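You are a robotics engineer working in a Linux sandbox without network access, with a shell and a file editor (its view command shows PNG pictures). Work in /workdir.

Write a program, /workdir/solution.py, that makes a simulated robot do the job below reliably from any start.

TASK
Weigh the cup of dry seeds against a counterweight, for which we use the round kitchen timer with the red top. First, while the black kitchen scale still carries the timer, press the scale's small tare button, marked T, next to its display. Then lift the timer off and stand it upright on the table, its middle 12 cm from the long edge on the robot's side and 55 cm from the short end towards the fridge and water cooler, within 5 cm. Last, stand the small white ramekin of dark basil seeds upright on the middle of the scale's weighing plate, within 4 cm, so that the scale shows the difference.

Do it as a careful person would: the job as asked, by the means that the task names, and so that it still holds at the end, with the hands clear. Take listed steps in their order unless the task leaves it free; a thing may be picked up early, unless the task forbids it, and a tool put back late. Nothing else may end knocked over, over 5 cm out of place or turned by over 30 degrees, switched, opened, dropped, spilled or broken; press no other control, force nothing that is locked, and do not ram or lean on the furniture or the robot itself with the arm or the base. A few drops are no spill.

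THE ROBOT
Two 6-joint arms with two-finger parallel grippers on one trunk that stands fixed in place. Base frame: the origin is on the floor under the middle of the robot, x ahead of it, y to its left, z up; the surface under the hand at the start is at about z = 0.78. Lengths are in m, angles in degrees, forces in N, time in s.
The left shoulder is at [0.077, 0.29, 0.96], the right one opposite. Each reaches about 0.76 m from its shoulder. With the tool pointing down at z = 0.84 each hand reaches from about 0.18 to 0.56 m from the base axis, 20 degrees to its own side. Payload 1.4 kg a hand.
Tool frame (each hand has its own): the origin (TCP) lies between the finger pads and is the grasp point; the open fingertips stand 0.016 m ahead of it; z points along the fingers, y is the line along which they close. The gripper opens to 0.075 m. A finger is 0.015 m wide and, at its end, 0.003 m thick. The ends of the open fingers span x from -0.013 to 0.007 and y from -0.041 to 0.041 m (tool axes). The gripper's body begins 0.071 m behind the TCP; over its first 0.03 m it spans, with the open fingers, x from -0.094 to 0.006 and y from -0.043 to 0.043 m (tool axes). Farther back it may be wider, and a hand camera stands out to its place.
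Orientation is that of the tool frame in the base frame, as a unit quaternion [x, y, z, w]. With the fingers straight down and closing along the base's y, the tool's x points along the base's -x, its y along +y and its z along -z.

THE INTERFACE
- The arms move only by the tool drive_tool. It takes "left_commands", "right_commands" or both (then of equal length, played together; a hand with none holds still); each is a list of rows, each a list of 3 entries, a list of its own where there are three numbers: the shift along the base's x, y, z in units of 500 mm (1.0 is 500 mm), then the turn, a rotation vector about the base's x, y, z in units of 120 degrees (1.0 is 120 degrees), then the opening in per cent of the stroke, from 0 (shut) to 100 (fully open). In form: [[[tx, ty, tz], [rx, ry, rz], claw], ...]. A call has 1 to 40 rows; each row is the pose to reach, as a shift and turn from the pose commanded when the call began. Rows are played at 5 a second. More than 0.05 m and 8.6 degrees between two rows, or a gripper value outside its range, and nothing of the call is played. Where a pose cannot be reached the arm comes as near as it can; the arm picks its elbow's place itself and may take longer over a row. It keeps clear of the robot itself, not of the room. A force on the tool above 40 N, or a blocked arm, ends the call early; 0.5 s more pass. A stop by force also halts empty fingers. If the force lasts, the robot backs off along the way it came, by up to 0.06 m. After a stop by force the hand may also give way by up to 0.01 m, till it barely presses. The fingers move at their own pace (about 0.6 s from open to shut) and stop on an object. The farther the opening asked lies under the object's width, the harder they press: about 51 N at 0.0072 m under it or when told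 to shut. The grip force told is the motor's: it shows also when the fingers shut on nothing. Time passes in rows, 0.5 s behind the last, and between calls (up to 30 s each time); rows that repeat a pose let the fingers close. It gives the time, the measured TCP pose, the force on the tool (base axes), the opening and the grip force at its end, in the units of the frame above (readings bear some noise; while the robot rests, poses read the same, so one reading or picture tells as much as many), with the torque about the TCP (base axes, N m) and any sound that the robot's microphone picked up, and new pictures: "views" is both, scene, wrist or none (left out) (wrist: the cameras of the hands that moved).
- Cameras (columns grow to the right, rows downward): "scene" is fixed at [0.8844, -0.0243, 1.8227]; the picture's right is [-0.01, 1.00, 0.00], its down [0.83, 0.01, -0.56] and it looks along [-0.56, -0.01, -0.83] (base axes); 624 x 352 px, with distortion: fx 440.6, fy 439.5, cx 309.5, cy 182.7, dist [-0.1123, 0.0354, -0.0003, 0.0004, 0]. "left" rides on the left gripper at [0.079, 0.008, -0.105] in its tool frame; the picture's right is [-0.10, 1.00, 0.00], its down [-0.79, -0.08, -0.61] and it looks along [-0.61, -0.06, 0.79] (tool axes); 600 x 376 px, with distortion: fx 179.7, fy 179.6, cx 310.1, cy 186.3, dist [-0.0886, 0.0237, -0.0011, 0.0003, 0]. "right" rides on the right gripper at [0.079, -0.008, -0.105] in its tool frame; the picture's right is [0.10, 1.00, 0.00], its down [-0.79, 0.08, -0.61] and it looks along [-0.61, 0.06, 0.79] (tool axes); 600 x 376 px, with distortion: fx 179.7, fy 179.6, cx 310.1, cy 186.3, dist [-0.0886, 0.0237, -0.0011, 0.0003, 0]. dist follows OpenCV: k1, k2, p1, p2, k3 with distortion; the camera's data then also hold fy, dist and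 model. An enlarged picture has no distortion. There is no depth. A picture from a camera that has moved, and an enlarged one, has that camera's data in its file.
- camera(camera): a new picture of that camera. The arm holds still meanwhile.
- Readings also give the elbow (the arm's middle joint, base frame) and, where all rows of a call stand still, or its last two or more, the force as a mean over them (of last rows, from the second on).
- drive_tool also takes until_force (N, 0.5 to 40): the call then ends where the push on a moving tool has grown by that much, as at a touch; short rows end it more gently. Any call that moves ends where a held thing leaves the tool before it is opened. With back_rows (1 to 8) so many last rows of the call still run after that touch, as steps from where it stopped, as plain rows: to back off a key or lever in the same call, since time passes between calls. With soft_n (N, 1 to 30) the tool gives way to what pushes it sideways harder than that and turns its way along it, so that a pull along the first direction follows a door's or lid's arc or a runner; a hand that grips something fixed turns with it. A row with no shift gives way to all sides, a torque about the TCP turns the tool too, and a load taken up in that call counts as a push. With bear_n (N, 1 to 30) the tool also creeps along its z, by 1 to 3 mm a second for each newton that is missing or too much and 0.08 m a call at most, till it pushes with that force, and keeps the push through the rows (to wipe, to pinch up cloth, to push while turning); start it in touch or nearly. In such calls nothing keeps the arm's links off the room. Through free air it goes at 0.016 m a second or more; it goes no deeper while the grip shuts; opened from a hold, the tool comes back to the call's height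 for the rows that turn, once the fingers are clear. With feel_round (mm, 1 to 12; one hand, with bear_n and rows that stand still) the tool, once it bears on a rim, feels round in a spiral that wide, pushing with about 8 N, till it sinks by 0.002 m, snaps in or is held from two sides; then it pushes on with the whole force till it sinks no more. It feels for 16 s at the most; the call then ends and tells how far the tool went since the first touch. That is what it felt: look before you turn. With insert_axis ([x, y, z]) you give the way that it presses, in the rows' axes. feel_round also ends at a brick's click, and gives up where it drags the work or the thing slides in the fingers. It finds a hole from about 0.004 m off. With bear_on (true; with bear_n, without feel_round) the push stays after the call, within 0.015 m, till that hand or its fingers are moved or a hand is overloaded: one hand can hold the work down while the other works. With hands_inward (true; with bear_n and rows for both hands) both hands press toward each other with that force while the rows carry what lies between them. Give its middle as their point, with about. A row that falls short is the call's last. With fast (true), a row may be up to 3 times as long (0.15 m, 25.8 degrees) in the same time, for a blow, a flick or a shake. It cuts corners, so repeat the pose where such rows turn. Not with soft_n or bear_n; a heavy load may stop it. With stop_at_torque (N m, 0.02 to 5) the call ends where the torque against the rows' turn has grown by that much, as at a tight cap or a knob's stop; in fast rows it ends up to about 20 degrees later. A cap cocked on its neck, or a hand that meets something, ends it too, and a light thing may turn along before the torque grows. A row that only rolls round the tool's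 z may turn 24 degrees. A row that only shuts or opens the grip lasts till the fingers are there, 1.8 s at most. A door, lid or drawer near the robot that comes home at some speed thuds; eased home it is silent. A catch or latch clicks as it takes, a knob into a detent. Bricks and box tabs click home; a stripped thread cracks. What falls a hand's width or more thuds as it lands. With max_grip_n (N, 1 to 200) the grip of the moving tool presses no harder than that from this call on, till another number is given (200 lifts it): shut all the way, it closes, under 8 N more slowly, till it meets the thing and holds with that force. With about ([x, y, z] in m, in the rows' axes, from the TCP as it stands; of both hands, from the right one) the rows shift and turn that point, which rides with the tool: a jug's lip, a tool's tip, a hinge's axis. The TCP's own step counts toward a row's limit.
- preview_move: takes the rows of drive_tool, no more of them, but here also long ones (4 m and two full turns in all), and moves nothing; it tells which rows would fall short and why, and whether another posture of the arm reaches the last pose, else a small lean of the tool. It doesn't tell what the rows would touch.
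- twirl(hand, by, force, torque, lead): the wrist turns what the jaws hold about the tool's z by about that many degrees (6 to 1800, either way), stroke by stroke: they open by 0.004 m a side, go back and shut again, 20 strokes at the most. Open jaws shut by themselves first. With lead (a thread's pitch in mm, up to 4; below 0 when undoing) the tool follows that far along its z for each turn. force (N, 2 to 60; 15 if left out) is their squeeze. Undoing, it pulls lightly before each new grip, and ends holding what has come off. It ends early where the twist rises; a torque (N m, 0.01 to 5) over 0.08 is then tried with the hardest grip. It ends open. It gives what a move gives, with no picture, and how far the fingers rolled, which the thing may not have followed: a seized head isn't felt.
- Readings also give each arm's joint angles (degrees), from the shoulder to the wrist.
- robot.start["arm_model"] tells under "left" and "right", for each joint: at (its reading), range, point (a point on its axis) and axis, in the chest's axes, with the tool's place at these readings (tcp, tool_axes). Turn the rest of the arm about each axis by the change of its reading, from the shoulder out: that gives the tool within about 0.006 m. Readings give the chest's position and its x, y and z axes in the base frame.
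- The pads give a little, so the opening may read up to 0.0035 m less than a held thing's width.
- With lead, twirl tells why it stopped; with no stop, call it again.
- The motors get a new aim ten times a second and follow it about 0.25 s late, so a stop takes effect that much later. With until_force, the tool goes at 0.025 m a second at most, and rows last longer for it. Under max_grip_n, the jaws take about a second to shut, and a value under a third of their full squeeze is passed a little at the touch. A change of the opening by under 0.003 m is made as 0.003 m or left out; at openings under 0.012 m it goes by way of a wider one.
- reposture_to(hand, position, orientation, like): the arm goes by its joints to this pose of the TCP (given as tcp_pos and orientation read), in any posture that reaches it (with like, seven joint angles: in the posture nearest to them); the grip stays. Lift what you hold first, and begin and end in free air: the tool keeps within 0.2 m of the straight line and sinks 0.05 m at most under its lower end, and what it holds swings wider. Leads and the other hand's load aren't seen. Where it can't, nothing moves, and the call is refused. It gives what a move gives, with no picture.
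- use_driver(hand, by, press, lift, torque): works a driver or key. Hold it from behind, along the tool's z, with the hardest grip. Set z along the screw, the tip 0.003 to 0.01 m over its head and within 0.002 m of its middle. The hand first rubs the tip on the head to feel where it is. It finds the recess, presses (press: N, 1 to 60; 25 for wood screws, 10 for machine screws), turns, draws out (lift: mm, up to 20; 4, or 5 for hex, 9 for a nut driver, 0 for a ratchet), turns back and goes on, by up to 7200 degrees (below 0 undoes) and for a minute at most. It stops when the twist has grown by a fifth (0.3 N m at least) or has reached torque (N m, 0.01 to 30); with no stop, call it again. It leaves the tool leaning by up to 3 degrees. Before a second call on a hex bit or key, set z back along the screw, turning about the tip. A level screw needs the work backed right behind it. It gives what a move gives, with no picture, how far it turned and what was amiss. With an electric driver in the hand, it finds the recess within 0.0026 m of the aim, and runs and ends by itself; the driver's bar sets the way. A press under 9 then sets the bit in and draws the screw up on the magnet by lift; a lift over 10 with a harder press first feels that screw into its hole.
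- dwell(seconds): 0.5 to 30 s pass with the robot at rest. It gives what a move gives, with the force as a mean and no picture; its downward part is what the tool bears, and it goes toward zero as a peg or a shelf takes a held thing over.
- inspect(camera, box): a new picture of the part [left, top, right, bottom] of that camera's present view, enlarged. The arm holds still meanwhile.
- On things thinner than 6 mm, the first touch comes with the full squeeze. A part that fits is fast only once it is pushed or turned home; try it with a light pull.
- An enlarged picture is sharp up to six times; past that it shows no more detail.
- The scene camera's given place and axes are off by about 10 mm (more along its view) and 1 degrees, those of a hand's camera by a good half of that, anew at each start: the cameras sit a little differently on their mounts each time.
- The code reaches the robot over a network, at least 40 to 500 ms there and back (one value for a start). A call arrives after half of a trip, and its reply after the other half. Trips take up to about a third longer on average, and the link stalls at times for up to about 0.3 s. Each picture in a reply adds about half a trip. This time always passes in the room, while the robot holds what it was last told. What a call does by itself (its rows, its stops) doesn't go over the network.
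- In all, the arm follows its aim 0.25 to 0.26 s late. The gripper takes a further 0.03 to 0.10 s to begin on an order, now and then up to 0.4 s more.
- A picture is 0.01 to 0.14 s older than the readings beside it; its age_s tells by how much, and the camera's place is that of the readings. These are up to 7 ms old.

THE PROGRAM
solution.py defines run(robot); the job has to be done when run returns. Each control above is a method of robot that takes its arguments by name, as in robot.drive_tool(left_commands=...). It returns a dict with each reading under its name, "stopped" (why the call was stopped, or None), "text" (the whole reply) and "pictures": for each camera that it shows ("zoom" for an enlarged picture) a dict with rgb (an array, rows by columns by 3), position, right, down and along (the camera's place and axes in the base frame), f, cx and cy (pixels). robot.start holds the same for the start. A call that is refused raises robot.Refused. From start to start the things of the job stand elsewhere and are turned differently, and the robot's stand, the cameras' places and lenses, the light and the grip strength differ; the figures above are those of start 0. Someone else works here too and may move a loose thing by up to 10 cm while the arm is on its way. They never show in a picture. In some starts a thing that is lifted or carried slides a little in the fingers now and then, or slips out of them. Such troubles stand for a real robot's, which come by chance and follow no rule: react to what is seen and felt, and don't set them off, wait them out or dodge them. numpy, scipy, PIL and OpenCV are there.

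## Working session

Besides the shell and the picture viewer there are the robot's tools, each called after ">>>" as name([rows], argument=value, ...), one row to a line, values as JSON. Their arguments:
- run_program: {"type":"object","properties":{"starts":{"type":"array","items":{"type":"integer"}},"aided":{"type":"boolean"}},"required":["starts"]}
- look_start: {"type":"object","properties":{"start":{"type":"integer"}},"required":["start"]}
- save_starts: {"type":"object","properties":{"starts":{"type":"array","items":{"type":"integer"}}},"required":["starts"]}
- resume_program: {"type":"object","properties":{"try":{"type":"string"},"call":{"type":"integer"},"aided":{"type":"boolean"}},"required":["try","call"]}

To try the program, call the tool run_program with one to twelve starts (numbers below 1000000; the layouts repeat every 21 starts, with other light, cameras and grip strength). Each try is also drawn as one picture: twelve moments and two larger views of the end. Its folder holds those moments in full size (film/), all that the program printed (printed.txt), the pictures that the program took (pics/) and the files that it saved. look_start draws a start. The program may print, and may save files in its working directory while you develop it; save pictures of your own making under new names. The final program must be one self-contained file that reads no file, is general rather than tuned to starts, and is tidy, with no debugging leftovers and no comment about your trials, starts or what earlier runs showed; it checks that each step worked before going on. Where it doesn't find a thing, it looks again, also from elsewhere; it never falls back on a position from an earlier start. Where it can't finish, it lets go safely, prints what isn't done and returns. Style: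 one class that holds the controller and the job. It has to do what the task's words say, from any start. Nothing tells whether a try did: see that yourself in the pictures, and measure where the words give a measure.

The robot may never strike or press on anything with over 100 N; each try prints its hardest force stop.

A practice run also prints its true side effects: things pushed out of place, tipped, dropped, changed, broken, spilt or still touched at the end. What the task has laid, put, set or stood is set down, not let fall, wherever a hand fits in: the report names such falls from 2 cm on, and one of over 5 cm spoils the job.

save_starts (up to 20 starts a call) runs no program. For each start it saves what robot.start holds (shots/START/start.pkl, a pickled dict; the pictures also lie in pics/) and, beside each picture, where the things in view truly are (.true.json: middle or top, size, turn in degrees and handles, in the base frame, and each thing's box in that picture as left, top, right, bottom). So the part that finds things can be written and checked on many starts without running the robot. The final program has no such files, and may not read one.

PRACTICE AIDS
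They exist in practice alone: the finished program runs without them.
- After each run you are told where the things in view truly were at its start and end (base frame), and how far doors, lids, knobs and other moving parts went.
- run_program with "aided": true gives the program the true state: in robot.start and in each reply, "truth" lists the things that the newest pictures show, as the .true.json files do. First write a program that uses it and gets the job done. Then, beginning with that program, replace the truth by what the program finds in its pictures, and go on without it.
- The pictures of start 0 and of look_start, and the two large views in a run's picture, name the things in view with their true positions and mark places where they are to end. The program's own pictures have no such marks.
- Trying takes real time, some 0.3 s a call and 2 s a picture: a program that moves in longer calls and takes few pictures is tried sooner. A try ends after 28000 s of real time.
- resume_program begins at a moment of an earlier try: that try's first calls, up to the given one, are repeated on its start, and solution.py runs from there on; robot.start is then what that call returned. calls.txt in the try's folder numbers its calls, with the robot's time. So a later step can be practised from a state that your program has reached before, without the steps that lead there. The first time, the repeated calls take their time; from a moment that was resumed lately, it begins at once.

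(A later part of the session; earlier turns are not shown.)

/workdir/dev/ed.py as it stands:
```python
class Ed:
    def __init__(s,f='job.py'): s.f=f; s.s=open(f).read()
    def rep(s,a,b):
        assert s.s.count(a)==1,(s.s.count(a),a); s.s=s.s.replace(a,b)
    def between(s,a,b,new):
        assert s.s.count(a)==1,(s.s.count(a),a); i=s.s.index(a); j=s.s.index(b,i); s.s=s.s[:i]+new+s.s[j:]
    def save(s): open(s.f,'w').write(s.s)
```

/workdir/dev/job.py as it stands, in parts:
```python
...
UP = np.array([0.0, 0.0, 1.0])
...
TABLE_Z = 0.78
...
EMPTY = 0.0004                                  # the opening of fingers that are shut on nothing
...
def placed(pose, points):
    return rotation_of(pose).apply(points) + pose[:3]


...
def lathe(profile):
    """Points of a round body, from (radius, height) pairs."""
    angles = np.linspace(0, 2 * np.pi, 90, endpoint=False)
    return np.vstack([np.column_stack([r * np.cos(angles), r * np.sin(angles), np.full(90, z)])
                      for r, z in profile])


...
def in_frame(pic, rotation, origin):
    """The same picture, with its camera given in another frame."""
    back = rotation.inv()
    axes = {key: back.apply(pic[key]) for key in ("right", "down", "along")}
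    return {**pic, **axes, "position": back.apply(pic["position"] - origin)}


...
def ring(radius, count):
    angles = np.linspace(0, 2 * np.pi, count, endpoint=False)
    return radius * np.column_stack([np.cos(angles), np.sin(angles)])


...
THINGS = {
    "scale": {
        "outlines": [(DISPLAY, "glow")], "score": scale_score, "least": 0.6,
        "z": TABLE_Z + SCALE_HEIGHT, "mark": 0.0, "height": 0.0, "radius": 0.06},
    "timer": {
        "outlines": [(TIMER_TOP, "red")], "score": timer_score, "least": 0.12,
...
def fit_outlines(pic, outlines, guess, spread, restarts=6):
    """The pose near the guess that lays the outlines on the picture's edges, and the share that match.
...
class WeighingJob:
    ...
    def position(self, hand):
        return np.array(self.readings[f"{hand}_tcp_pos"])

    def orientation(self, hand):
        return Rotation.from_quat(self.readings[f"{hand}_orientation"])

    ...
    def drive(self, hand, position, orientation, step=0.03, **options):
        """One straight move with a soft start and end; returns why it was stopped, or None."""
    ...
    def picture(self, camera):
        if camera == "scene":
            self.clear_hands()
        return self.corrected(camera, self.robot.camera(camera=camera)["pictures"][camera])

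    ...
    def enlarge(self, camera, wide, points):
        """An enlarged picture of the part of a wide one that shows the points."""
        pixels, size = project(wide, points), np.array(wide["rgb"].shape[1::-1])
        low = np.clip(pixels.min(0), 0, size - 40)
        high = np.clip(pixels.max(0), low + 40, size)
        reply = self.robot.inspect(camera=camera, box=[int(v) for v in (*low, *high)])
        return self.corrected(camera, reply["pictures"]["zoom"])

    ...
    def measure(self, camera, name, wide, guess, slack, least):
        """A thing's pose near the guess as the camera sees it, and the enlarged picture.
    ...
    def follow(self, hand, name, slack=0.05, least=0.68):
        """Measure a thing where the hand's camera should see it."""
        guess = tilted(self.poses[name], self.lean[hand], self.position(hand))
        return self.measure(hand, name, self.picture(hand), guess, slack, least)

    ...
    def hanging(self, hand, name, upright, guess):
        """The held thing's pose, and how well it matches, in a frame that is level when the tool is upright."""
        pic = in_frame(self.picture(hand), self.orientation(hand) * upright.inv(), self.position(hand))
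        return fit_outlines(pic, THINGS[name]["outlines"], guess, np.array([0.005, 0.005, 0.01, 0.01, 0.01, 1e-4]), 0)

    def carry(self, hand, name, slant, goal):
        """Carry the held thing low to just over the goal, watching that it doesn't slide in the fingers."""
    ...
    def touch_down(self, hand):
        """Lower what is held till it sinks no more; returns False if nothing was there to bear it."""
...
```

>>> run_program(starts=[5,10,12,14,15,17,19,1004,1006,1016,1018,1008], aided=true)

```text
start 5: the program ran to its end; ended at 569 s after 411 calls; force stops 0; side effects: none; picture: runs/010_start5/film.png
truly, at the start (base frame, m): kitchen scale tare button middle [0.399, -0.085, 0.799], slid to -0.0 (shut 0.0, open 0.002); kitchen timer middle [0.503, -0.03, 0.815], turned -90.0 degrees; table front strip top [0.475, -0.05, 0.78], turned -90.0 degrees; ramekin middle [0.448, -0.268, 0.803], turned -14.0 degrees; kitchen scale pan top [0.503, -0.03, 0.798], turned -90.0 degrees; dial middle [0.503, -0.03, 0.846], turned to 0.0 degrees (shut 0.0, open 355.0); kitchen scale middle [0.485, -0.03, 0.789], turned -90.0 degrees
truly, at the end (base frame, m): kitchen scale tare button middle [0.399, -0.085, 0.799], slid to -0.0 (shut 0.0, open 0.002); kitchen timer middle [0.526, -0.067, 0.815], turned -87.0 degrees; table front strip top [0.475, -0.05, 0.78], turned -90.0 degrees; ramekin middle [0.448, -0.268, 0.803], turned -14.0 degrees; kitchen scale pan top [0.503, -0.03, 0.798], turned -90.0 degrees
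truly, parts that move: kitchen scale tare button slides from 0 (shut) to 2 (open) mm: -0 at the start, -0 to -0 on the way, -0 at the end; dial turns from 0 (shut) to 355 (open) degrees: 0 at the start, 0 to 0 on the way, 0 at the end
Looking again: the timer isn't where it was.
Looking again: the timer has slid in the fingers.
Looking again: the fingers didn't get round the timer.
Looking again: the fingers didn't get round the timer.
Looking again: the timer has slid in the fingers.
Looking again: the fingers didn't get round the timer.
Looking again: the fingers didn't get round the timer.
Looking again: the fingers didn't get round the timer.
Looking again: the fingers didn't get round the timer.
Looking again: the fingers didn't get round the timer.
Looking again: the fingers didn't get round the timer.
Looking again: the fingers didn't get round the timer.
Looking again: the fingers didn't get round the timer.
Looking again: the fingers didn't get round the timer.
Looking again: the fingers didn't get round the timer.
Looking again: the fingers didn't get round the timer.
Giving up: it didn't work in several attempts.
Not done: standing the timer at its place on the table.
Not done: standing the ramekin on the middle of the plate.

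start 10: the program ran to its end; ended at 160 s after 117 calls; force stops 0; side effects: none; picture: runs/010_start10/film.png
truly, at the start (base frame, m): kitchen scale tare button middle [0.349, -0.085, 0.799], slid to -0.0 (shut 0.0, open 0.002); kitchen timer middle [0.453, -0.03, 0.815], turned -90.0 degrees; table front strip top [0.425, -0.05, 0.78], turned -90.0 degrees; ramekin middle [0.522, -0.201, 0.803], turned 127.0 degrees; dial middle [0.453, -0.03, 0.846], turned to 0.0 degrees (shut 0.0, open 355.0); kitchen scale middle [0.435, -0.03, 0.789], turned -90.0 degrees; artificial flower bunch middle [0.694, -0.243, 0.877], turned -90.0 degrees; clear plastic tub middle [0.7, -0.05, 0.812], turned -88.0 degrees; woven flower basket middle [0.707, -0.235, 0.826], turned -90.0 degrees; coconut jelly middle [0.699, -0.05, 0.79]
truly, at the end (base frame, m): kitchen scale tare button middle [0.349, -0.085, 0.799], slid to -0.0 (shut 0.0, open 0.002); kitchen timer middle [0.422, 0.152, 0.797], turned -72.0 degrees; table front strip top [0.425, -0.05, 0.78], turned -90.0 degrees; ramekin middle [0.455, -0.03, 0.821], turned 144.0 degrees; kitchen scale pan top [0.453, -0.03, 0.798], turned -90.0 degrees
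truly, parts that move: kitchen scale tare button slides from 0 (shut) to 2 (open) mm: -0 at the start, -0 to 0.4 on the way, -0 at the end; dial turns from 0 (shut) to 355 (open) degrees: 0 at the start, 0 to 0 on the way, 0 at the end
Done: the scale is tared, the timer stands at its place and the ramekin on the plate.

start 12: the program ran to its end; ended at 162 s after 142 calls; force stops 0; side effects: none; picture: runs/010_start12/film.png
truly, at the start (base frame, m): kitchen scale tare button middle [0.349, -0.085, 0.799], slid to -0.0 (shut 0.0, open 0.002); kitchen timer middle [0.453, -0.03, 0.815], turned -90.0 degrees; table front strip top [0.425, -0.05, 0.78], turned -90.0 degrees; ramekin middle [0.472, -0.316, 0.803], turned 17.0 degrees; kitchen scale pan top [0.453, -0.03, 0.798], turned -90.0 degrees; dial middle [0.453, -0.03, 0.846], turned to 0.0 degrees (shut 0.0, open 355.0); kitchen scale middle [0.435, -0.03, 0.789], turned -90.0 degrees; artificial flower bunch middle [0.694, -0.243, 0.877], turned -90.0 degrees; woven flower basket middle [0.707, -0.235, 0.826], turned -90.0 degrees; clear plastic tub middle [0.7, -0.05, 0.812], turned -88.0 degrees; coconut jelly middle [0.699, -0.05, 0.79]
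truly, at the end (base frame, m): kitchen scale tare button middle [0.349, -0.085, 0.799], slid to -0.0 (shut 0.0, open 0.002); kitchen timer middle [0.42, 0.161, 0.797], turned -68.0 degrees; ramekin middle [0.45, -0.043, 0.821], turned 48.0 degrees; kitchen scale pan top [0.453, -0.03, 0.798], turned -90.0 degrees
truly, parts that move: kitchen scale tare button slides from 0 (shut) to 2 (open) mm: -0 at the start, -0 to 0.5 on the way, -0 at the end; dial turns from 0 (shut) to 355 (open) degrees: 0 at the start, 0 to 0 on the way, 0 at the end
Done: the scale is tared, the timer stands at its place and the ramekin on the plate.

start 14: the program ran to its end; ended at 174 s after 125 calls; force stops 0; side effects: none; picture: runs/010_start14/film.png
truly, at the start (base frame, m): kitchen scale tare button middle [0.349, -0.085, 0.799], slid to -0.0 (shut 0.0, open 0.002); kitchen timer middle [0.453, -0.03, 0.815], turned -90.0 degrees; table front strip top [0.425, -0.05, 0.78], turned -90.0 degrees; ramekin middle [0.461, -0.264, 0.803], turned -132.0 degrees; kitchen scale pan top [0.453, -0.03, 0.798], turned -90.0 degrees; dial middle [0.453, -0.03, 0.846], turned to 0.0 degrees (shut 0.0, open 355.0); kitchen scale middle [0.435, -0.03, 0.789], turned -90.0 degrees; artificial flower bunch middle [0.694, -0.243, 0.877], turned -90.0 degrees; woven flower basket middle [0.707, -0.235, 0.826], turned -90.0 degrees; clear plastic tub middle [0.7, -0.05, 0.812], turned -88.0 degrees
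truly, at the end (base frame, m): kitchen scale tare button middle [0.349, -0.085, 0.799], slid to -0.0 (shut 0.0, open 0.002); kitchen timer middle [0.426, 0.151, 0.797], turned -72.0 degrees; table front strip top [0.425, -0.05, 0.78], turned -90.0 degrees; ramekin middle [0.459, -0.031, 0.821], turned -108.0 degrees; kitchen scale pan top [0.453, -0.03, 0.798], turned -90.0 degrees
truly, parts that move: kitchen scale tare button slides from 0 (shut) to 2 (open) mm: -0 at the start, -0 to 1.3 on the way, -0 at the end; dial turns from 0 (shut) to 355 (open) degrees: 0 at the start, 0 to 0 on the way, 0 at the end
Done: the scale is tared, the timer stands at its place and the ramekin on the plate.

start 15: the program ran to its end; ended at 155 s after 131 calls; force stops 0; side effects: none; picture: runs/010_start15/film.png
truly, at the start (base frame, m): kitchen scale tare button middle [0.349, -0.085, 0.799], slid to -0.0 (shut 0.0, open 0.002); kitchen timer middle [0.453, -0.03, 0.815], turned -90.0 degrees; table front strip top [0.425, -0.05, 0.78], turned -90.0 degrees; ramekin middle [0.41, -0.287, 0.803], turned -60.0 degrees; kitchen scale pan top [0.453, -0.03, 0.798], turned -90.0 degrees; dial middle [0.453, -0.03, 0.846], turned to 0.0 degrees (shut 0.0, open 355.0); kitchen scale middle [0.435, -0.03, 0.789], turned -90.0 degrees; artificial flower bunch middle [0.694, -0.243, 0.877], turned -90.0 degrees; woven flower basket middle [0.707, -0.235, 0.826], turned -90.0 degrees
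truly, at the end (base frame, m): kitchen scale tare button middle [0.349, -0.085, 0.799], slid to -0.0 (shut 0.0, open 0.002); kitchen timer middle [0.419, 0.153, 0.797], turned -72.0 degrees; table front strip top [0.425, -0.05, 0.78], turned -90.0 degrees; ramekin middle [0.456, -0.023, 0.821], turned -33.0 degrees; kitchen scale pan top [0.453, -0.03, 0.798], turned -90.0 degrees
truly, parts that move: kitchen scale tare button slides from 0 (shut) to 2 (open) mm: -0 at the start, -0 to 0.6 on the way, -0 at the end; dial turns from 0 (shut) to 355 (open) degrees: 0 at the start, 0 to 0 on the way, 0 at the end
Done: the scale is tared, the timer stands at its place and the ramekin on the plate.

start 17: the program ran to its end; ended at 198 s after 132 calls; force stops 0; side effects: none; picture: runs/010_start17/film.png
truly, at the start (base frame, m): kitchen scale tare button middle [0.299, -0.085, 0.799], slid to -0.0 (shut 0.0, open 0.002); kitchen timer middle [0.403, -0.03, 0.815], turned -90.0 degrees; table front strip top [0.375, -0.05, 0.78], turned -90.0 degrees; ramekin middle [0.381, -0.187, 0.803], turned 9.0 degrees; kitchen scale pan top [0.403, -0.03, 0.798], turned -90.0 degrees; dial middle [0.403, -0.03, 0.846], turned to 0.0 degrees (shut 0.0, open 355.0); kitchen scale middle [0.385, -0.03, 0.789], turned -90.0 degrees; artificial flower bunch middle [0.644, -0.243, 0.877], turned -90.0 degrees; woven flower basket middle [0.657, -0.235, 0.826], turned -90.0 degrees; clear plastic tub middle [0.65, -0.05, 0.812], turned -88.0 degrees; coconut jelly middle [0.649, -0.05, 0.79]
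truly, at the end (base frame, m): kitchen scale tare button middle [0.299, -0.085, 0.799], slid to -0.0 (shut 0.0, open 0.002); kitchen timer middle [0.367, 0.142, 0.797], turned -72.0 degrees; table front strip top [0.375, -0.05, 0.78], turned -90.0 degrees; ramekin middle [0.404, -0.035, 0.821], turned 20.0 degrees; kitchen scale pan top [0.403, -0.03, 0.798], turned -90.0 degrees
truly, parts that move: kitchen scale tare button slides from 0 (shut) to 2 (open) mm: -0 at the start, -0 to 1.2 on the way, -0 at the end; dial turns from 0 (shut) to 355 (open) degrees: 0 at the start, 0 to 0 on the way, 0 at the end
Done: the scale is tared, the timer stands at its place and the ramekin on the plate.

start 19: the program ran to its end; ended at 156 s after 124 calls; force stops 0; side effects: none; picture: runs/010_start19/film.png
truly, at the start (base frame, m): kitchen scale tare button middle [0.349, -0.085, 0.799], slid to -0.0 (shut 0.0, open 0.002); kitchen timer middle [0.453, -0.03, 0.815], turned -90.0 degrees; table front strip top [0.425, -0.05, 0.78], turned -90.0 degrees; ramekin middle [0.504, -0.294, 0.803], turned -80.0 degrees; kitchen scale pan top [0.453, -0.03, 0.798], turned -90.0 degrees; dial middle [0.453, -0.03, 0.846], turned to 0.0 degrees (shut 0.0, open 355.0); kitchen scale middle [0.435, -0.03, 0.789], turned -90.0 degrees; artificial flower bunch middle [0.694, -0.243, 0.877], turned -90.0 degrees; woven flower basket middle [0.707, -0.235, 0.826], turned -90.0 degrees
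truly, at the end (base frame, m): kitchen scale tare button middle [0.349, -0.085, 0.799], slid to -0.0 (shut 0.0, open 0.002); kitchen timer middle [0.421, 0.156, 0.797], turned -72.0 degrees; table front strip top [0.425, -0.05, 0.78], turned -90.0 degrees; ramekin middle [0.459, -0.026, 0.821], turned -51.0 degrees; kitchen scale pan top [0.453, -0.03, 0.798], turned -90.0 degrees
truly, parts that move: kitchen scale tare button slides from 0 (shut) to 2 (open) mm: -0 at the start, -0 to 0.4 on the way, -0 at the end; dial turns from 0 (shut) to 355 (open) degrees: 0 at the start, 0 to 0 on the way, 0 at the end
Done: the scale is tared, the timer stands at its place and the ramekin on the plate.

start 1004: the program ran to its end; ended at 205 s after 123 calls; force stops 0; side effects: none; picture: runs/010_start1004/film.png
truly, at the start (base frame, m): kitchen scale tare button middle [0.299, -0.085, 0.799], slid to -0.0 (shut 0.0, open 0.002); kitchen timer middle [0.403, -0.03, 0.815], turned -90.0 degrees; table front strip top [0.375, -0.05, 0.78], turned -90.0 degrees; ramekin middle [0.381, -0.187, 0.803], turned 9.0 degrees; kitchen scale pan top [0.403, -0.03, 0.798], turned -90.0 degrees; dial middle [0.403, -0.03, 0.846], turned to 0.0 degrees (shut 0.0, open 355.0); kitchen scale middle [0.385, -0.03, 0.789], turned -90.0 degrees; artificial flower bunch middle [0.644, -0.243, 0.877], turned -90.0 degrees; woven flower basket middle [0.657, -0.235, 0.826], turned -90.0 degrees; clear plastic tub middle [0.65, -0.05, 0.812], turned -88.0 degrees; coconut jelly middle [0.649, -0.05, 0.79]
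truly, at the end (base frame, m): kitchen scale tare button middle [0.299, -0.085, 0.799], slid to -0.0 (shut 0.0, open 0.002); kitchen timer middle [0.37, 0.142, 0.797], turned -73.0 degrees; table front strip top [0.375, -0.05, 0.78], turned -90.0 degrees; ramekin middle [0.409, -0.022, 0.821], turned 21.0 degrees; kitchen scale pan top [0.403, -0.03, 0.798], turned -90.0 degrees
truly, parts that move: kitchen scale tare button slides from 0 (shut) to 2 (open) mm: -0 at the start, -0 to 1.2 on the way, -0 at the end; dial turns from 0 (shut) to 355 (open) degrees: 0 at the start, 0 to 0 on the way, 0 at the end
Done: the scale is tared, the timer stands at its place and the ramekin on the plate.

start 1006: the program ran to its end; ended at 185 s after 125 calls; force stops 0; side effects: none; picture: runs/010_start1006/film.png
truly, at the start (base frame, m): kitchen scale tare button middle [0.349, -0.085, 0.799], slid to -0.0 (shut 0.0, open 0.002); kitchen timer middle [0.453, -0.03, 0.815], turned -90.0 degrees; table front strip top [0.425, -0.05, 0.78], turned -90.0 degrees; ramekin middle [0.504, -0.294, 0.803], turned -80.0 degrees; kitchen scale pan top [0.453, -0.03, 0.798], turned -90.0 degrees; dial middle [0.453, -0.03, 0.846], turned to 0.0 degrees (shut 0.0, open 355.0); kitchen scale middle [0.435, -0.03, 0.789], turned -90.0 degrees; artificial flower bunch middle [0.694, -0.243, 0.877], turned -90.0 degrees; woven flower basket middle [0.707, -0.235, 0.826], turned -90.0 degrees
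truly, at the end (base frame, m): kitchen scale tare button middle [0.349, -0.085, 0.799], slid to -0.0 (shut 0.0, open 0.002); kitchen timer middle [0.418, 0.154, 0.797], turned -72.0 degrees; table front strip top [0.425, -0.05, 0.78], turned -90.0 degrees; ramekin middle [0.456, -0.041, 0.821], turned -50.0 degrees; kitchen scale pan top [0.453, -0.03, 0.798], turned -90.0 degrees
truly, parts that move: kitchen scale tare button slides from 0 (shut) to 2 (open) mm: -0 at the start, -0 to 0.6 on the way, -0 at the end; dial turns from 0 (shut) to 355 (open) degrees: 0 at the start, 0 to 0.1 on the way, 0 at the end
Done: the scale is tared, the timer stands at its place and the ramekin on the plate.

start 1016: the program ran to its end; ended at 190 s after 159 calls; force stops 0; side effects: none; picture: runs/010_start1016/film.png
truly, at the start (base frame, m): kitchen scale tare button middle [0.349, -0.085, 0.799], slid to -0.0 (shut 0.0, open 0.002); kitchen timer middle [0.453, -0.03, 0.815], turned -90.0 degrees; table front strip top [0.425, -0.05, 0.78], turned -90.0 degrees; ramekin middle [0.489, -0.253, 0.803], turned 75.0 degrees; kitchen scale pan top [0.453, -0.03, 0.798], turned -90.0 degrees; dial middle [0.453, -0.03, 0.846], turned to 0.0 degrees (shut 0.0, open 355.0); kitchen scale middle [0.435, -0.03, 0.789], turned -90.0 degrees; artificial flower bunch middle [0.694, -0.243, 0.877], turned -90.0 degrees; woven flower basket middle [0.707, -0.235, 0.826], turned -90.0 degrees
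truly, at the end (base frame, m): kitchen scale tare button middle [0.349, -0.085, 0.799], slid to -0.0 (shut 0.0, open 0.002); kitchen timer middle [0.419, 0.144, 0.797], turned -73.0 degrees; table front strip top [0.425, -0.05, 0.78], turned -90.0 degrees; ramekin middle [0.456, -0.04, 0.821], turned 89.0 degrees; kitchen scale pan top [0.453, -0.03, 0.798], turned -90.0 degrees
truly, parts that move: kitchen scale tare button slides from 0 (shut) to 2 (open) mm: -0 at the start, -0 to 0.2 on the way, -0 at the end; dial turns from 0 (shut) to 355 (open) degrees: 0 at the start, 0 to 0 on the way, 0 at the end
Looking again: the ramekin has slid in the fingers.
Done: the scale is tared, the timer stands at its place and the ramekin on the plate.

start 1018: the program ran to its end; ended at 153 s after 125 calls; force stops 0; side effects: none; picture: runs/010_start1018/film.png
truly, at the start (base frame, m): kitchen scale tare button middle [0.349, -0.085, 0.799], slid to -0.0 (shut 0.0, open 0.002); kitchen timer middle [0.453, -0.03, 0.815], turned -90.0 degrees; table front strip top [0.425, -0.05, 0.78], turned -90.0 degrees; ramekin middle [0.522, -0.201, 0.803], turned 127.0 degrees; kitchen scale pan top [0.453, -0.03, 0.798], turned -90.0 degrees; dial middle [0.453, -0.03, 0.846], turned to 0.0 degrees (shut 0.0, open 355.0); kitchen scale middle [0.435, -0.03, 0.789], turned -90.0 degrees; artificial flower bunch middle [0.694, -0.243, 0.877], turned -90.0 degrees; clear plastic tub middle [0.7, -0.05, 0.812], turned -88.0 degrees; woven flower basket middle [0.707, -0.235, 0.826], turned -90.0 degrees; coconut jelly middle [0.699, -0.05, 0.79]
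truly, at the end (base frame, m): kitchen scale tare button middle [0.349, -0.085, 0.799], slid to -0.0 (shut 0.0, open 0.002); kitchen timer middle [0.416, 0.149, 0.797], turned -73.0 degrees; table front strip top [0.425, -0.05, 0.78], turned -90.0 degrees; ramekin middle [0.451, -0.044, 0.821], turned 145.0 degrees; kitchen scale pan top [0.453, -0.03, 0.798], turned -90.0 degrees
truly, parts that move: kitchen scale tare button slides from 0 (shut) to 2 (open) mm: -0 at the start, -0 to 0.2 on the way, -0 at the end; dial turns from 0 (shut) to 355 (open) degrees: 0 at the start, 0 to 0.1 on the way, 0.1 at the end
Done: the scale is tared, the timer stands at its place and the ramekin on the plate.

start 1008: the program ran to its end; ended at 181 s after 128 calls; force stops 0; side effects: none; picture: runs/010_start1008/film.png
truly, at the start (base frame, m): kitchen scale tare button middle [0.299, -0.035, 0.799], slid to -0.0 (shut 0.0, open 0.002); kitchen timer middle [0.403, 0.02, 0.815], turned -90.0 degrees; table front strip top [0.375, 0.0, 0.78], turned -90.0 degrees; ramekin middle [0.358, -0.145, 0.803], turned 94.0 degrees; kitchen scale pan top [0.403, 0.02, 0.798], turned -90.0 degrees; dial middle [0.403, 0.02, 0.846], turned to 0.0 degrees (shut 0.0, open 355.0); kitchen scale middle [0.385, 0.02, 0.789], turned -90.0 degrees; artificial flower bunch middle [0.644, -0.193, 0.877], turned -90.0 degrees; woven flower basket middle [0.657, -0.185, 0.826], turned -90.0 degrees; clear plastic tub middle [0.65, 0.0, 0.812], turned -88.0 degrees; coconut jelly middle [0.649, 0.0, 0.79]
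truly, at the end (base frame, m): kitchen scale tare button middle [0.299, -0.035, 0.799], slid to -0.0 (shut 0.0, open 0.002); kitchen timer middle [0.382, 0.201, 0.797], turned -68.0 degrees; table front strip top [0.375, 0.0, 0.78], turned -90.0 degrees; ramekin middle [0.404, 0.036, 0.821], turned 107.0 degrees; kitchen scale pan top [0.403, 0.02, 0.798], turned -90.0 degrees
truly, parts that move: kitchen scale tare button slides from 0 (shut) to 2 (open) mm: -0 at the start, -0 to 1.1 on the way, -0 at the end; dial turns from 0 (shut) to 355 (open) degrees: 0 at the start, 0 to 0.1 on the way, 0.1 at the end
Done: the scale is tared, the timer stands at its place and the ramekin on the plate.
```

```bash
cd /workdir && python3 dev/summ.py runs/010_* | cut -c1-330; grep -n "" runs/010_start5/trace.txt | sed -n '18,100p' | cut -d: -f2- | sed 's/ me\[.*\] t0//; s/<[a-z_<]* / /' | cut -c1-170
```

```text
26 t31.5 move r d[0.2 -1.1 -24.9] p[0.399 -0.0876 0.8238] F[0.0 1.1 2.3] w0.0000 g39 ti[0.503 -0.03 0.815] t0  
28 right follow scale [0.3997 -0.0316 0.7957] [-0.7 0.9 1.3] q1.00 guess [0.4 -0.032 0.796] shows_mark=True
29 t34.2 press_tare r d[-0.1 -0.2 -33.6] p[0.3984 -0.0885 0.8155] F[1.4 2.9 1.4] w0.0000 g39 ti[0.503 -0.03 0.815] t0 TOUCH ['heard: click']
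30 t35.2 move r d[0.5 0.7 39.7] p[0.3947 -0.0906 0.8453] F[0.2 0.2 -2.8] w0.0000 g39 ti[0.503 -0.03 0.815] t0  
31 t36.2 move r d[4.2 2.8 9.9] p[0.398 -0.0888 0.8541] F[-0.2 0.1 -3.8] w0.0000 g40 ti[0.503 -0.03 0.815] t0  
34 right follow scale [0.3996 -0.0317 0.7965] [-0.7 0.8 1.4] q1.00 guess [0.399 -0.032 0.796] shows_mark=True
35 t40.6 move r d[0.0 0.0 60.9] p[0.3995 -0.0883 0.915] F[1.5 1.4 -2.0] w0.0000 g40 ti[0.503 -0.03 0.815] t0  
36 t43.8 move r d[-119.5 -331.7 105.0] p[0.2812 -0.416 1.0278] F[-2.5 2.5 -2.2] w0.0000 g40 ti[0.503 -0.03 0.815] t0  
37 t47.9 move r d[-211.2 -134.0 -17.8] p[0.071 -0.5496 1.0096] F[0.6 4.2 -1.4] w0.0000 g40 ti[0.503 -0.03 0.815] t0  
39 scene press_tare scale [0.4047 -0.0247 0.7963] [0.2 0.1 -0.6] q1.00 guess [0.404 -0.024 0.798] shows_mark=True reads_zero=True
41 scene tare scale [0.4001 -0.0313 0.7965] [0.2 0.1 -0.6] q1.00 guess [0.4 -0.03 0.798] shows_mark=True
43 scene find timer [0.5039 -0.0351 0.7976] [1.5 -0.1 -0.0] q0.99 guess [0.506 -0.026 0.789]
44 t55.3 move l d[209.1 -127.6 10.1] p[0.2781 0.4201 1.0194] F[-2.4 -0.6 -2.0] w0.0750 g0 ti[0.503 -0.03 0.815] t0  
46 left goal_from scale [0.3784 -0.0361 0.7944] [0.1 1.8 -181.9] q1.00 guess [0.376 -0.031 0.798] shows_mark=False shows_mark=True timer_goal=[ 0.06941299  0.18589174 -0.
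47 t56.9 move l d[41.9 -30.1 -9.4] p[0.3187 0.3891 1.0111] F[-6.0 -0.9 -4.1] w0.0750 g0 ti[0.503 -0.03 0.815] t0  
49 left goal_from scale [0.3798 -0.0325 0.7949] [0.3 1.7 -1.9] q1.00 guess [0.378 -0.029 0.798] shows_mark=True timer_goal=[ 0.06966456  0.18593837 -0.018     ]
50 t58.6 move l d[-38.7 30.9 8.9] p[0.2848 0.4209 1.0198] F[-0.5 0.3 -1.5] w0.0750 g0 ti[0.503 -0.03 0.815] t0  
51 t62.7 move l d[-214.8 129.1 -9.8] p[0.0691 0.5479 1.0094] F[0.0 -3.2 -2.1] w0.0750 g0 ti[0.503 -0.03 0.815] t0  
53 scene find timer [0.5038 -0.0353 0.7977] [1.5 -0.1 -0.0] q1.00 guess [0.504 -0.026 0.789]
54 t67.2 move l d[210.9 -127.9 10.6] p[0.2772 0.4228 1.0182] F[-3.3 -2.0 -2.6] w0.0750 g0 ti[0.503 -0.03 0.815] t0  
55 t71.4 move l d[223.1 -455.5 -103.2] p[0.5016 -0.0324 0.9207] F[-7.6 6.0 -2.5] w0.0750 g0 ti[0.503 -0.03 0.815] t0  
57 left search_near timer [0.5059 -0.0279 0.7962] [0.2 -0.7 -0.0] q1.00 guess [0.508 -0.031 0.789]
58 t72.8 move l d[-0.8 6.7 -34.0] p[0.4991 -0.0276 0.8766] F[-2.4 1.2 -1.7] w0.0750 g0 ti[0.45 -0.004 0.815] t0  
59 t73.7 move l d[1.7 1.9 10.1] p[0.5013 -0.0265 0.885] F[3.2 -3.8 -1.4] w0.0750 g0 ti[0.436 0.003 0.815] t0  
61 left follow timer [0.5055 -0.028 0.7961] [0.2 -0.7 -0.0] q0.00 guess [0.505 -0.028 0.796]
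63 left search_near timer [0.4414 0.0076 0.7979] [-0.2 -0.6 0.0] q0.76 guess [0.45 -0.004 0.789]
64 t75.7 move l d[0.0 0.0 30.0] p[0.5009 -0.0244 0.9114] F[-1.1 1.5 -3.4] w0.0750 g0 ti[0.436 0.003 0.815] t0  
65 t79.7 move l d[-220.9 444.4 108.6] p[0.2823 0.4173 1.0306] F[-4.8 -2.9 -4.3] w0.0750 g0 ti[0.436 0.003 0.815] t0  
66 t83.8 move l d[-212.3 132.7 -20.6] p[0.0706 0.5498 1.0105] F[0.3 -6.5 -3.3] w0.0750 g0 ti[0.436 0.003 0.815] t0  
68 scene find timer [0.4378 0.0012 0.7965] [1.6 -0.0 -0.0] q1.00 guess [0.438 0.008 0.789]
69 t88.3 move l d[209.4 -129.8 9.5] p[0.278 0.422 1.0202] F[-3.7 -1.5 -2.0] w0.0750 g0 ti[0.436 0.003 0.815] t0  
70 t92.1 move l d[156.4 -418.1 -105.2] p[0.4332 0.0069 0.9162] F[-4.9 4.6 -1.0] w0.0750 g0 ti[0.436 0.003 0.815] t0  
72 left search_near timer [0.4395 0.0055 0.7956] [0.3 -0.7 0.0] q1.00 guess [0.442 0.001 0.789]
73 t93.4 move l d[1.4 0.7 -30.2] p[0.438 0.0036 0.8931] F[-2.8 1.4 2.1] w0.0750 g0 ti[0.436 0.003 0.815] t0  
74 t94.3 move l d[-3.4 4.0 -7.1] p[0.435 0.0076 0.8853] F[2.5 -1.6 2.5] w0.0750 g0 ti[0.436 0.003 0.815] t0  
76 left follow timer [0.4397 0.0062 0.7954] [0.7 -0.4 0.0] q1.00 guess [0.439 0.005 0.796]
77 t97.9 pick l d[0.7 0.1 -63.4] p[0.4368 0.0074 0.8211] F[-0.4 -0.2 0.5] w0.0750 g0 ti[0.436 0.003 0.815] t0  
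79 left follow timer [0.4393 0.0066 0.7965] [0.5 -1.3 -0.0] q0.72 guess [0.439 0.005 0.795]
80 t100.5 grip l d[0.0 0.0 0.0] p[0.4366 0.0073 0.8202] F[-1.5 0.6 2.2] w0.0611 g53 ti[0.437 0.004 0.815] t0  
81 left hanging timer [0.0044 -0.0014 -0.0247] [0.4 -0.1 -0.0] q0.67 guess [0.002 -0.001 -0.024]
82 t101.6 move l d[0.4 -0.1 16.0] p[0.4306 0.0126 0.8224] F[-4.6 3.8 -1.6] w0.0611 g53 ti[0.43 0.009 0.817] t3  
83 t102.6 move l d[6.4 -5.4 13.8] p[0.4322 0.0103 0.8279] F[-0.3 0.3 -4.2] w0.0611 g53 ti[0.432 0.007 0.822] t3  
84 t103.6 move l d[4.8 -3.1 8.3] p[0.4356 0.0082 0.8342] F[-0.8 1.2 -3.9] w0.0611 g53 ti[0.435 0.005 0.828] t1  
85 left hanging timer [0.011 -0.0045 -0.0269] [1.2 -0.2 0.0] q0.56 guess [0.004 -0.001 -0.025]
86 t106.7 touch_down l d[0.0 0.0 -50.0] p[0.4492 -0.0026 0.8216] F[1.2 -1.1 0.5] w0.0611 g53 ti[0.449 -0.007 0.817] t3 TOUCH 
87 t108.4 touch_down l d[0.0 0.0 -50.0] p[0.4488 -0.0026 0.8215] F[0.0 0.7 0.6] w0.0611 g53 ti[0.449 -0.006 0.817] t3 TOUCH 
88 t111.3 touch_down l d[0.0 0.0 -50.0] p[0.4662 -0.0158 0.8195] F[0.0 -0.7 0.7] w0.0611 g52 ti[0.466 -0.019 0.815] t0 TOUCH 
89 t113.5 touch_down l d[0.0 0.0 -50.0] p[0.4747 -0.0235 0.8206] F[0.5 0.1 0.9] w0.0611 g53 ti[0.475 -0.026 0.817] t3 TOUCH 
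90 t116.6 touch_down l d[0.0 0.0 -50.0] p[0.4909 -0.0357 0.8128] F[0.3 -0.2 -0.1] w0.0611 g52 ti[0.49 -0.039 0.816] t2 TOUCH 
91 t118.7 touch_down l d[0.0 0.0 -44.8] p[0.4975 -0.0411 0.8133] F[0.9 -0.5 -0.5] w0.0611 g52 ti[0.497 -0.043 0.817] t3 TOUCH 
92 t120.8 touch_down l d[0.0 0.0 -45.3] p[0.5041 -0.0475 0.8133] F[3.9 -2.6 -0.7] w0.0611 g53 ti[0.504 -0.049 0.817] t3 TOUCH 
93 t123.0 grip l d[0.0 0.0 0.0] p[0.5045 -0.0471 0.8131] F[-0.1 -0.2 0.9] w0.0750 g0 ti[0.503 -0.05 0.815] t0  
94 t125.0 move l d[0.0 0.0 101.9] p[0.5022 -0.0437 0.9027] F[-0.1 0.6 -1.8] w0.0750 g0 ti[0.503 -0.05 0.815] t0  
95 t126.0 move l d[2.3 -3.4 12.3] p[0.5036 -0.0455 0.9145] F[0.0 -0.4 -2.2] w0.0750 g0 ti[0.503 -0.05 0.815] t0  
96 t130.2 move l d[-223.6 465.5 105.5] p[0.2807 0.4163 1.031] F[-2.7 -1.4 -2.6] w0.0750 g0 ti[0.503 -0.05 0.815] t0  
97 t134.3 move l d[-210.7 133.7 -21.0] p[0.072 0.5499 1.01] F[0.6 -2.6 -1.9] w0.0750 g0 ti[0.503 -0.05 0.815] t0  
99 scene find timer [0.504 -0.0554 0.798] [1.4 -0.1 -0.0] q1.00 guess [0.506 -0.044 0.789]
100 t138.8 move l d[208.0 -129.9 10.0] p[0.2764 0.4227 1.0204] F[-2.5 -1.2 -2.0] w0.0750 g0 ti[0.503 -0.05 0.815] t0  
101 t143.0 move l d[224.4 -475.5 -105.4] p[0.5016 -0.0525 0.9191] F[-7.3 4.2 -1.6] w0.0750 g0 ti[0.503 -0.05 0.815] t0  
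103 left search_near timer [0.5071 -0.0468 0.7961] [0.6 -0.8 0.0] q1.00 guess [0.51 -0.051 0.789]
104 t144.3 move l d[0.5 7.0 -33.0] p[0.503 -0.0495 0.8862] F[5.0 -4.2 1.9] w0.0750 g0 ti[0.503 -0.05 0.815] t0  
105 t145.2 move l d[-0.9 4.0 -0.1] p[0.5005 -0.0444 0.876] F[3.9 -3.5 0.4] w0.0750 g0 ti[0.503 -0.05 0.815] t0  
106 t146.2 move l d[1.6 -1.1 10.1] p[0.5021 -0.0439 0.8806] F[-1.0 0.6 -1.3] w0.0750 g0 ti[0.503 -0.05 0.815] t0  
107 t147.2 move l d[0.0 -1.6 5.5] p[0.5028 -0.0448 0.887] F[1.5 -0.3 -1.8] w0.0750 g0 ti[0.503 -0.05 0.815] t0  
109 left follow timer [0.508 -0.0464 0.7968] [0.7 -0.6 0.0] q1.00 guess [0.507 -0.047 0.796]
110 t150.8 pick l d[1.0 -0.2 -64.1] p[0.5063 -0.0479 0.8427] F[0.1 0.4 2.5] w0.0750 g0 ti[0.503 -0.05 0.815] t0  
112 left follow timer [0.5094 -0.0482 0.7963] [-0.0 -1.5 0.0] q0.90 guess [0.507 -0.047 0.797]
113 t152.5 pick l d[-1.1 2.0 -20.4] p[0.5052 -0.046 0.8221] F[-0.5 -0.2 1.9] w0.0750 g0 ti[0.503 -0.05 0.815] t0  
115 left follow timer [0.532 -0.0825 0.7898] [0.4 0.4 0.0] q0.81 guess [0.509 -0.048 0.796]
116 t155.2 move l d[0.0 0.0 92.9] p[0.502 -0.0435 0.895] F[1.0 -1.2 -1.3] w0.0750 g0 ti[0.503 -0.05 0.815] t0  
117 t156.2 move l d[3.2 -2.5 20.0] p[0.5074 -0.0466 0.9195] F[9.0 -8.0 2.1] w0.0750 g0 ti[0.503 -0.05 0.815] t0  
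118 t160.4 move l d[-227.4 466.6 100.5] p[0.2799 0.4191 1.0269] F[-4.4 -3.3 -4.7] w0.0750 g0 ti[0.503 -0.05 0.815] t0  
119 t164.6 move l d[-209.9 130.9 -16.9] p[0.0707 0.549 1.0101] F[0.4 -4.1 -3.3] w0.0750 g0 ti[0.503 -0.05 0.815] t0  
121 scene find timer [0.5041 -0.0548 0.7977] [1.5 -0.2 -0.0] q1.00 guess [0.504 -0.046 0.789]
122 t169.1 move l d[209.3 -129.0 9.9] p[0.2777 0.4226 1.0192] F[-3.0 -1.0 -2.4] w0.0750 g0 ti[0.503 -0.05 0.815] t0  
123 t173.3 move l d[223.1 -474.8 -104.2] p[0.5027 -0.0515 0.9208] F[-7.2 5.9 -2.4] w0.0750 g0 ti[0.503 -0.05 0.815] t0  
125 left search_near timer [0.507 -0.047 0.7962] [0.5 -0.8 0.0] q1.00 guess [0.508 -0.051 0.789]
126 t174.6 move l d[-0.8 6.1 -34.3] p[0.5007 -0.0474 0.8823] F[5.4 -3.9 1.2] w0.0750 g0 ti[0.503 -0.05 0.815] t0  
127 t175.5 move l d[1.2 2.0 4.2] p[0.5008 -0.0461 0.879] F[9.5 -7.9 1.1] w0.0750 g0 ti[0.503 -0.05 0.815] t0  
128 t176.5 move l d[1.1 0.7 7.5] p[0.5023 -0.0442 0.8828] F[5.2 -5.0 -1.2] w0.0750 g0 ti[0.503 -0.05 0.815] t0  
129 t177.5 move l d[-0.4 -1.2 3.7] p[0.502 -0.0452 0.8856] F[2.9 -1.8 -1.5] w0.0750 g0 ti[0.503 -0.05 0.815] t0  
131 left follow timer [0.508 -0.0462 0.7969] [0.7 -0.5 0.0] q0.99 guess [0.507 -0.047 0.796]
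132 t181.1 pick l d[1.8 0.5 -62.4] p[0.5057 -0.0471 0.8437] F[-0.2 -0.3 2.1] w0.0750 g0 ti[0.503 -0.05 0.815] t0  Traceback (most recent call last):
  File "/workdir/dev/summ.py", line 22, in <module>
    pan=np.array(T0['kitchen scale pan']['top']); e='timer %s ram %s'%(((last['timer'][0]-pan-[-.028,.19,0])[:2]*1000).round().tolist(),((last['mekin'][0]-pan)[:2]*1000).round().tolist())
                 ~~^^^^^^^^^^^^^^^^^^^^^
KeyError: 'kitchen scale pan'
```

```bash
cd /workdir/dev && sed -i "s/pan=np.array(T0\['kitchen scale pan'\]\['top'\])/pan=np.array(T0['kitchen scale']['centre'])+[.018,0,0]/" summ.py && cat > t_hang2.py <<'E'
import sys,glob,pickle,numpy as np,cv2,job
from job import *
np.set_printoptions(precision=0,suppress=True,linewidth=200)
for run in sorted(glob.glob('../runs/009_*'))+sorted(glob.glob('../runs/01*')):
    log,fits=pickle.load(open(run+'/log.pkl','rb')); o=''; c=''
    for i,nm,pic,gs,S,v,q,line in fits:
        O=THINGS.get(nm,{}).get('outlines')
        if 'follow<pick' in line:
            w,q2=fit_outlines(pic,O,gs,np.array([.002,.002,.002,.01,.01,1e-4]),0); c+=' %s%.0f/%.2f'%(nm[0],np.linalg.norm((w-gs)[:3])*1000,q2)
        if 'hanging' not in line: continue
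        r=[x for x in log[:i] if x[0]=='drive_tool'][-1]; h='left' if 'left_commands' in r[1] else 'right'; r=r[2]
        d=r[h+'_tcp_pos'][2]-[t for t in r['truth'] if t['name'].endswith(nm)][0]['centre'][2]
        if not gs[3:].any():
            b,m=fit_outlines(pic,O,gs,np.array([.003,.003,.003,.01,.01,1e-4]),0); d0=d; o+=' |%s %.2f'%(nm[0],m)
        else:
            w,q2=fit_outlines(pic,O,b,np.array([.001,.001,.01,.005,.005,1e-4]),0); o+=' (%.0f:%.0f %.2f)'%((d0-d)*1000,(w-b)[2]*1000,q2)
    print(run[-10:],o,'  CLOSE',c)
E
python3 t_hang2.py; cd ..; python3 dev/summ.py runs/010_* | grep -v "hang |" | cut -c1-260
```

```text
_start1019  |t 0.53 (-1:-0 0.56) |t 0.64 (-1:-0 0.74) |r 0.71 (-1:0 0.69)   CLOSE  t1/0.79 t2/0.53 t1/0.99 t1/0.99 t0/0.99 t1/0.85 t2/0.78 r1/0.71
09_start16  |t 0.76 (-1:1 0.75) |r 0.74 (-2:-0 0.74) (-1:-0 0.77) (-1:-0 0.74)   CLOSE  t2/0.96 t1/0.81 r1/0.72
09_start18  |t 0.92 (0:0 0.94) |r 0.74 (-2:0 0.70) (-1:-1 0.76) (-1:0 0.72)   CLOSE  t1/0.92 t1/0.92 r0/0.71
009_start3  |t 0.67 (-1:0 0.68) |r 0.69 (-2:-1 0.70) (-1:-0 0.72) (-2:-1 0.72)   CLOSE  t1/0.75 r1/0.72
009_start5  |t 0.79 (-1:-0 0.86) |r 0.68 (-2:-0 0.67) (-1:-0 0.69) (-1:-1 0.69) (-1:-1 0.70) (-16:-2 0.63)   CLOSE  t2/0.83 r1/0.71
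009_start9  |t 0.67 (-1:-1 0.69) |r 0.73 (-14:0 0.19) |r 0.72 (-2:-1 0.74) (-2:-1 0.74) (-2:-1 0.72)   CLOSE  t1/0.87 t1/0.75 r1/0.67 r1/0.68
10_start10  |t 0.74 (-1:0 0.72) |r 0.72 (-2:-0 0.72)   CLOSE  t1/0.83 t1/0.89 r1/0.72
_start1004  |t 0.81 (-2:-0 0.78) |r 0.71 (-2:-1 0.70)   CLOSE  t1/0.87 r1/0.65
_start1006  |t 0.78 (-0:0 0.81) |r 0.71 (-1:0 0.70) (0:0 0.74) (-1:-0 0.74)   CLOSE  t2/0.83 r1/0.71
_start1008  |t 0.74 (-0:-0 0.72) |r 0.75 (-1:-0 0.73)   CLOSE  t1/0.82 r1/0.70
_start1016  |t 0.90 (-1:-0 0.87) |r 0.72 (-16:1 0.24) |r 0.74 (-2:-0 0.71) (-1:-0 0.76) (-1:-0 0.72)   CLOSE  t1/0.92 t2/0.89 r1/0.69 r1/0.74
_start1018  |t 0.86 (-1:-0 0.83) |r 0.72 (-2:-0 0.69)   CLOSE  t2/0.81 r1/0.72 r0/0.72
10_start12  |t 0.78 (-1:0 0.81) |r 0.65 (-1:0 0.65) (-1:0 0.73) (-1:0 0.71)   CLOSE  t2/0.83 r1/0.68 r0/0.66
10_start14  |t 0.74 (-1:-0 0.75) |r 0.68 (-2:-0 0.72) (-2:-0 0.76) (-3:-1 0.77)   CLOSE  t2/0.90 r1/0.69
10_start15  |t 0.81 (-1:-0 0.71) |r 0.69 (-1:0 0.69) (-1:-0 0.74) (-2:-1 0.72)   CLOSE  t1/0.92 t2/0.72 r1/0.77 r1/0.73
10_start17  |t 0.72 (-0:0 0.72) |r 0.72 (-1:1 0.70)   CLOSE  t1/0.83 r1/0.69 r0/0.66
10_start19  |t 0.79 (-1:-0 0.79) |r 0.70 (-2:-0 0.71) (-1:-0 0.76) (-1:-0 0.73)   CLOSE  t2/0.87 r1/0.74
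010_start5  |t 0.67 (-1:-0 0.65) |t 0.65 (-1:-0 0.72)   CLOSE  t1/0.71 t1/0.86 t1/0.60 t1/0.89 t1/0.58 t1/0.87 t1/0.67 t1/0.81 t1/0.53 t2/0.86 t1/0.56 t1/1.00 t2/0.67 t2/0.56 t2/0.64 t2/0.67 t2/0.83 t1/0.54 t2/0.60 t2/0.69 t1/0.49 t1/0.74 t1/0.54 t1/1.00 t1/0.60 t1/0.53 t0/1.00 t2/0.61 t0/0.53
/010_start10 timer [-3.0, -8.0] ram [2.0, 0.0] | q timer follow 0.87 hang 0.72 ram follow 0.72 hang 0.72 fing 0.65 | 
10_start1004 timer [-5.0, -18.0] ram [6.0, 8.0] | q timer follow 0.89 hang 0.79 ram follow 0.65 hang 0.71 fing 0.64 | 
10_start1006 timer [-7.0, -6.0] ram [3.0, -11.0] | q timer follow 0.87 hang 0.79 ram follow 0.72 hang 0.69 fing 0.63 | 
10_start1008 timer [7.0, -9.0] ram [1.0, 16.0] | q timer follow 0.00 hang 0.75 ram follow 0.72 hang 0.72 fing 0.65 | 60 moved timer [-43.0, 41.0, 0.0]; 61 moved timer [-6.0, 6.0, 0.0]; 113 slide mekin -6; 
10_start1016 timer [-6.0, -16.0] ram [3.0, -10.0] | q timer follow 0.85 hang 0.89 ram follow 0.69 hang 0.24 fing 0.65 | 107 slide mekin -16; 
10_start1018 timer [-9.0, -11.0] ram [-2.0, -14.0] | q timer follow 0.89 hang 0.83 ram follow 0.72 hang 0.69 fing 0.65 | 
/010_start12 timer [-5.0, 1.0] ram [-3.0, -13.0] | q timer follow 0.00 hang 0.76 ram follow 0.67 hang 0.65 fing 0.65 | 57 moved timer [-30.0, 21.0, 0.0]; 58 moved timer [-12.0, 9.0, 0.0]; 
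/010_start14 timer [1.0, -9.0] ram [6.0, -1.0] | q timer follow 0.90 hang 0.74 ram follow 0.70 hang 0.68 fing 0.64 | 
/010_start15 timer [-6.0, -7.0] ram [3.0, 7.0] | q timer follow 0.72 hang 0.74 ram follow 0.74 hang 0.69 fing 0.62 | 
/010_start17 timer [-8.0, -18.0] ram [1.0, -5.0] | q timer follow 0.85 hang 0.72 ram follow 0.67 hang 0.70 fing 0.65 | 
/010_start19 timer [-4.0, -4.0] ram [6.0, 4.0] | q timer follow 0.90 hang 0.79 ram follow 0.75 hang 0.70 fing 0.63 | 
s/010_start5 timer [51.0, -227.0] ram [-55.0, -238.0] | q timer follow 0.00 hang 0.56 ram follow 9.00 hang 9.00 fing 0.65 | 58 moved timer [-53.0, 26.0, 0.0]; 59 moved timer [-14.0, 7.0, 0.0]; 90 slide timer 7; 
```

```bash
cd /workdir/dev && python3 - <<'E'
from ed import Ed
e=Ed()
e.between('def fit_outlines(','    images = [','''def fit_outlines(pic, outlines, guess, spread):
    """The pose within about the spread of the guess that lays the outlines on the picture's edges,
    and the share of them that match. Unless that is high at once, the search begins anew round the guess.
    """
''')
e.rep("ring(0.007, restarts)","ring(min(0.007, spread[0]), 6)")
e.between('    def measure(self','        if share < least','''    def measure(self, camera, name, wide, guess, spread, least):
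        """A thing's pose near the guess as the camera sees it, and the enlarged picture.

        None, unless the least share of its outline matches and a scale has its T button.
        """
        thing = THINGS[name]
        span = lathe([(thing["radius"] + 0.02, z) for z in (0.0, 1.15 * thing["height"])])
        close = self.enlarge(camera, wide, placed(guess, span))
        pose, share = fit_outlines(close, thing["outlines"], guess, np.r_[spread, 0.2 if name == "scale" else ROUND])
''')
e.rep('''guess, 0.03 if camera == "scene" else 0.05, 0.77)''','''guess, ROUGH, 0.77)''')
e.rep('''def follow(self, hand, name, slack=0.05, least=0.68):''','''def follow(self, hand, name, spread=ROUGH, least=0.68):''')
e.rep('''self.picture(hand), guess, slack, least)''','''self.picture(hand), guess, spread, least)''')
e.rep('''self.follow(hand, name, 0.01, 0.4)''','''self.follow(hand, name, CLOSE, 0.38)''')
e.rep('''def colour_image(''','''# How far a pose may differ from its guess, in place and tilt; the yaw of a round thing isn't sought.
ROUGH = (0.03, 0.03, 0.02, 0.05, 0.05)
CLOSE = (0.002, 0.002, 0.002, 0.01, 0.01)
SLIDING = (0.001, 0.001, 0.01, 0.005, 0.005)
ROUND = 1e-4


def colour_image(''')
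e.between('    def hanging(self','    def carry(self','''    def hanging(self, hand, name, upright, guess, spread):
        """The held thing's pose, and how well it matches, in a frame that is level when the tool is upright."""
        pic = in_frame(self.picture(hand), self.orientation(hand) * upright.inv(), self.position(hand))
        return fit_outlines(pic, THINGS[name]["outlines"], guess, np.r_[spread, ROUND])

''')
e.rep("np.r_[base, 0, 0, 0])","np.r_[base, 0, 0, 0], CLOSE)")
e.rep("upright, taken)","upright, taken, SLIDING)")
e.rep("if np.linalg.norm(now[:3] - taken[:3]) > 0.007 or share < 0.55 * match:","if taken[2] - now[2] > 0.007 or share < 0.55 * match:")
e.between('    def touch_down(self','    def set_down','''    def touch_down(self, hand):
        """Lower what is held till the hand stops following; returns False if nothing is there to bear it.

        The joints' friction may hold the hand back for the first two steps.
        """
        for count in range(30):
            before = self.position(hand)
            if self.readings[f"{hand}_width"] <= EMPTY:
                return True
            if before[2] < TABLE_Z:
                break
            self.drive(hand, before - 0.01 * UP, self.orientation(hand), 0.004)
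            if count >= 2 and before[2] - self.position(hand)[2] < 0.003:
                self.drive(hand, self.position(hand) + 0.01 * UP, self.orientation(hand))
                return True
        return False

''')
e.save()
E
cd .. && cat dev/job.py dev/footer.py > solution.py && python3 -c "import solution"
```

```text
(no output)
```

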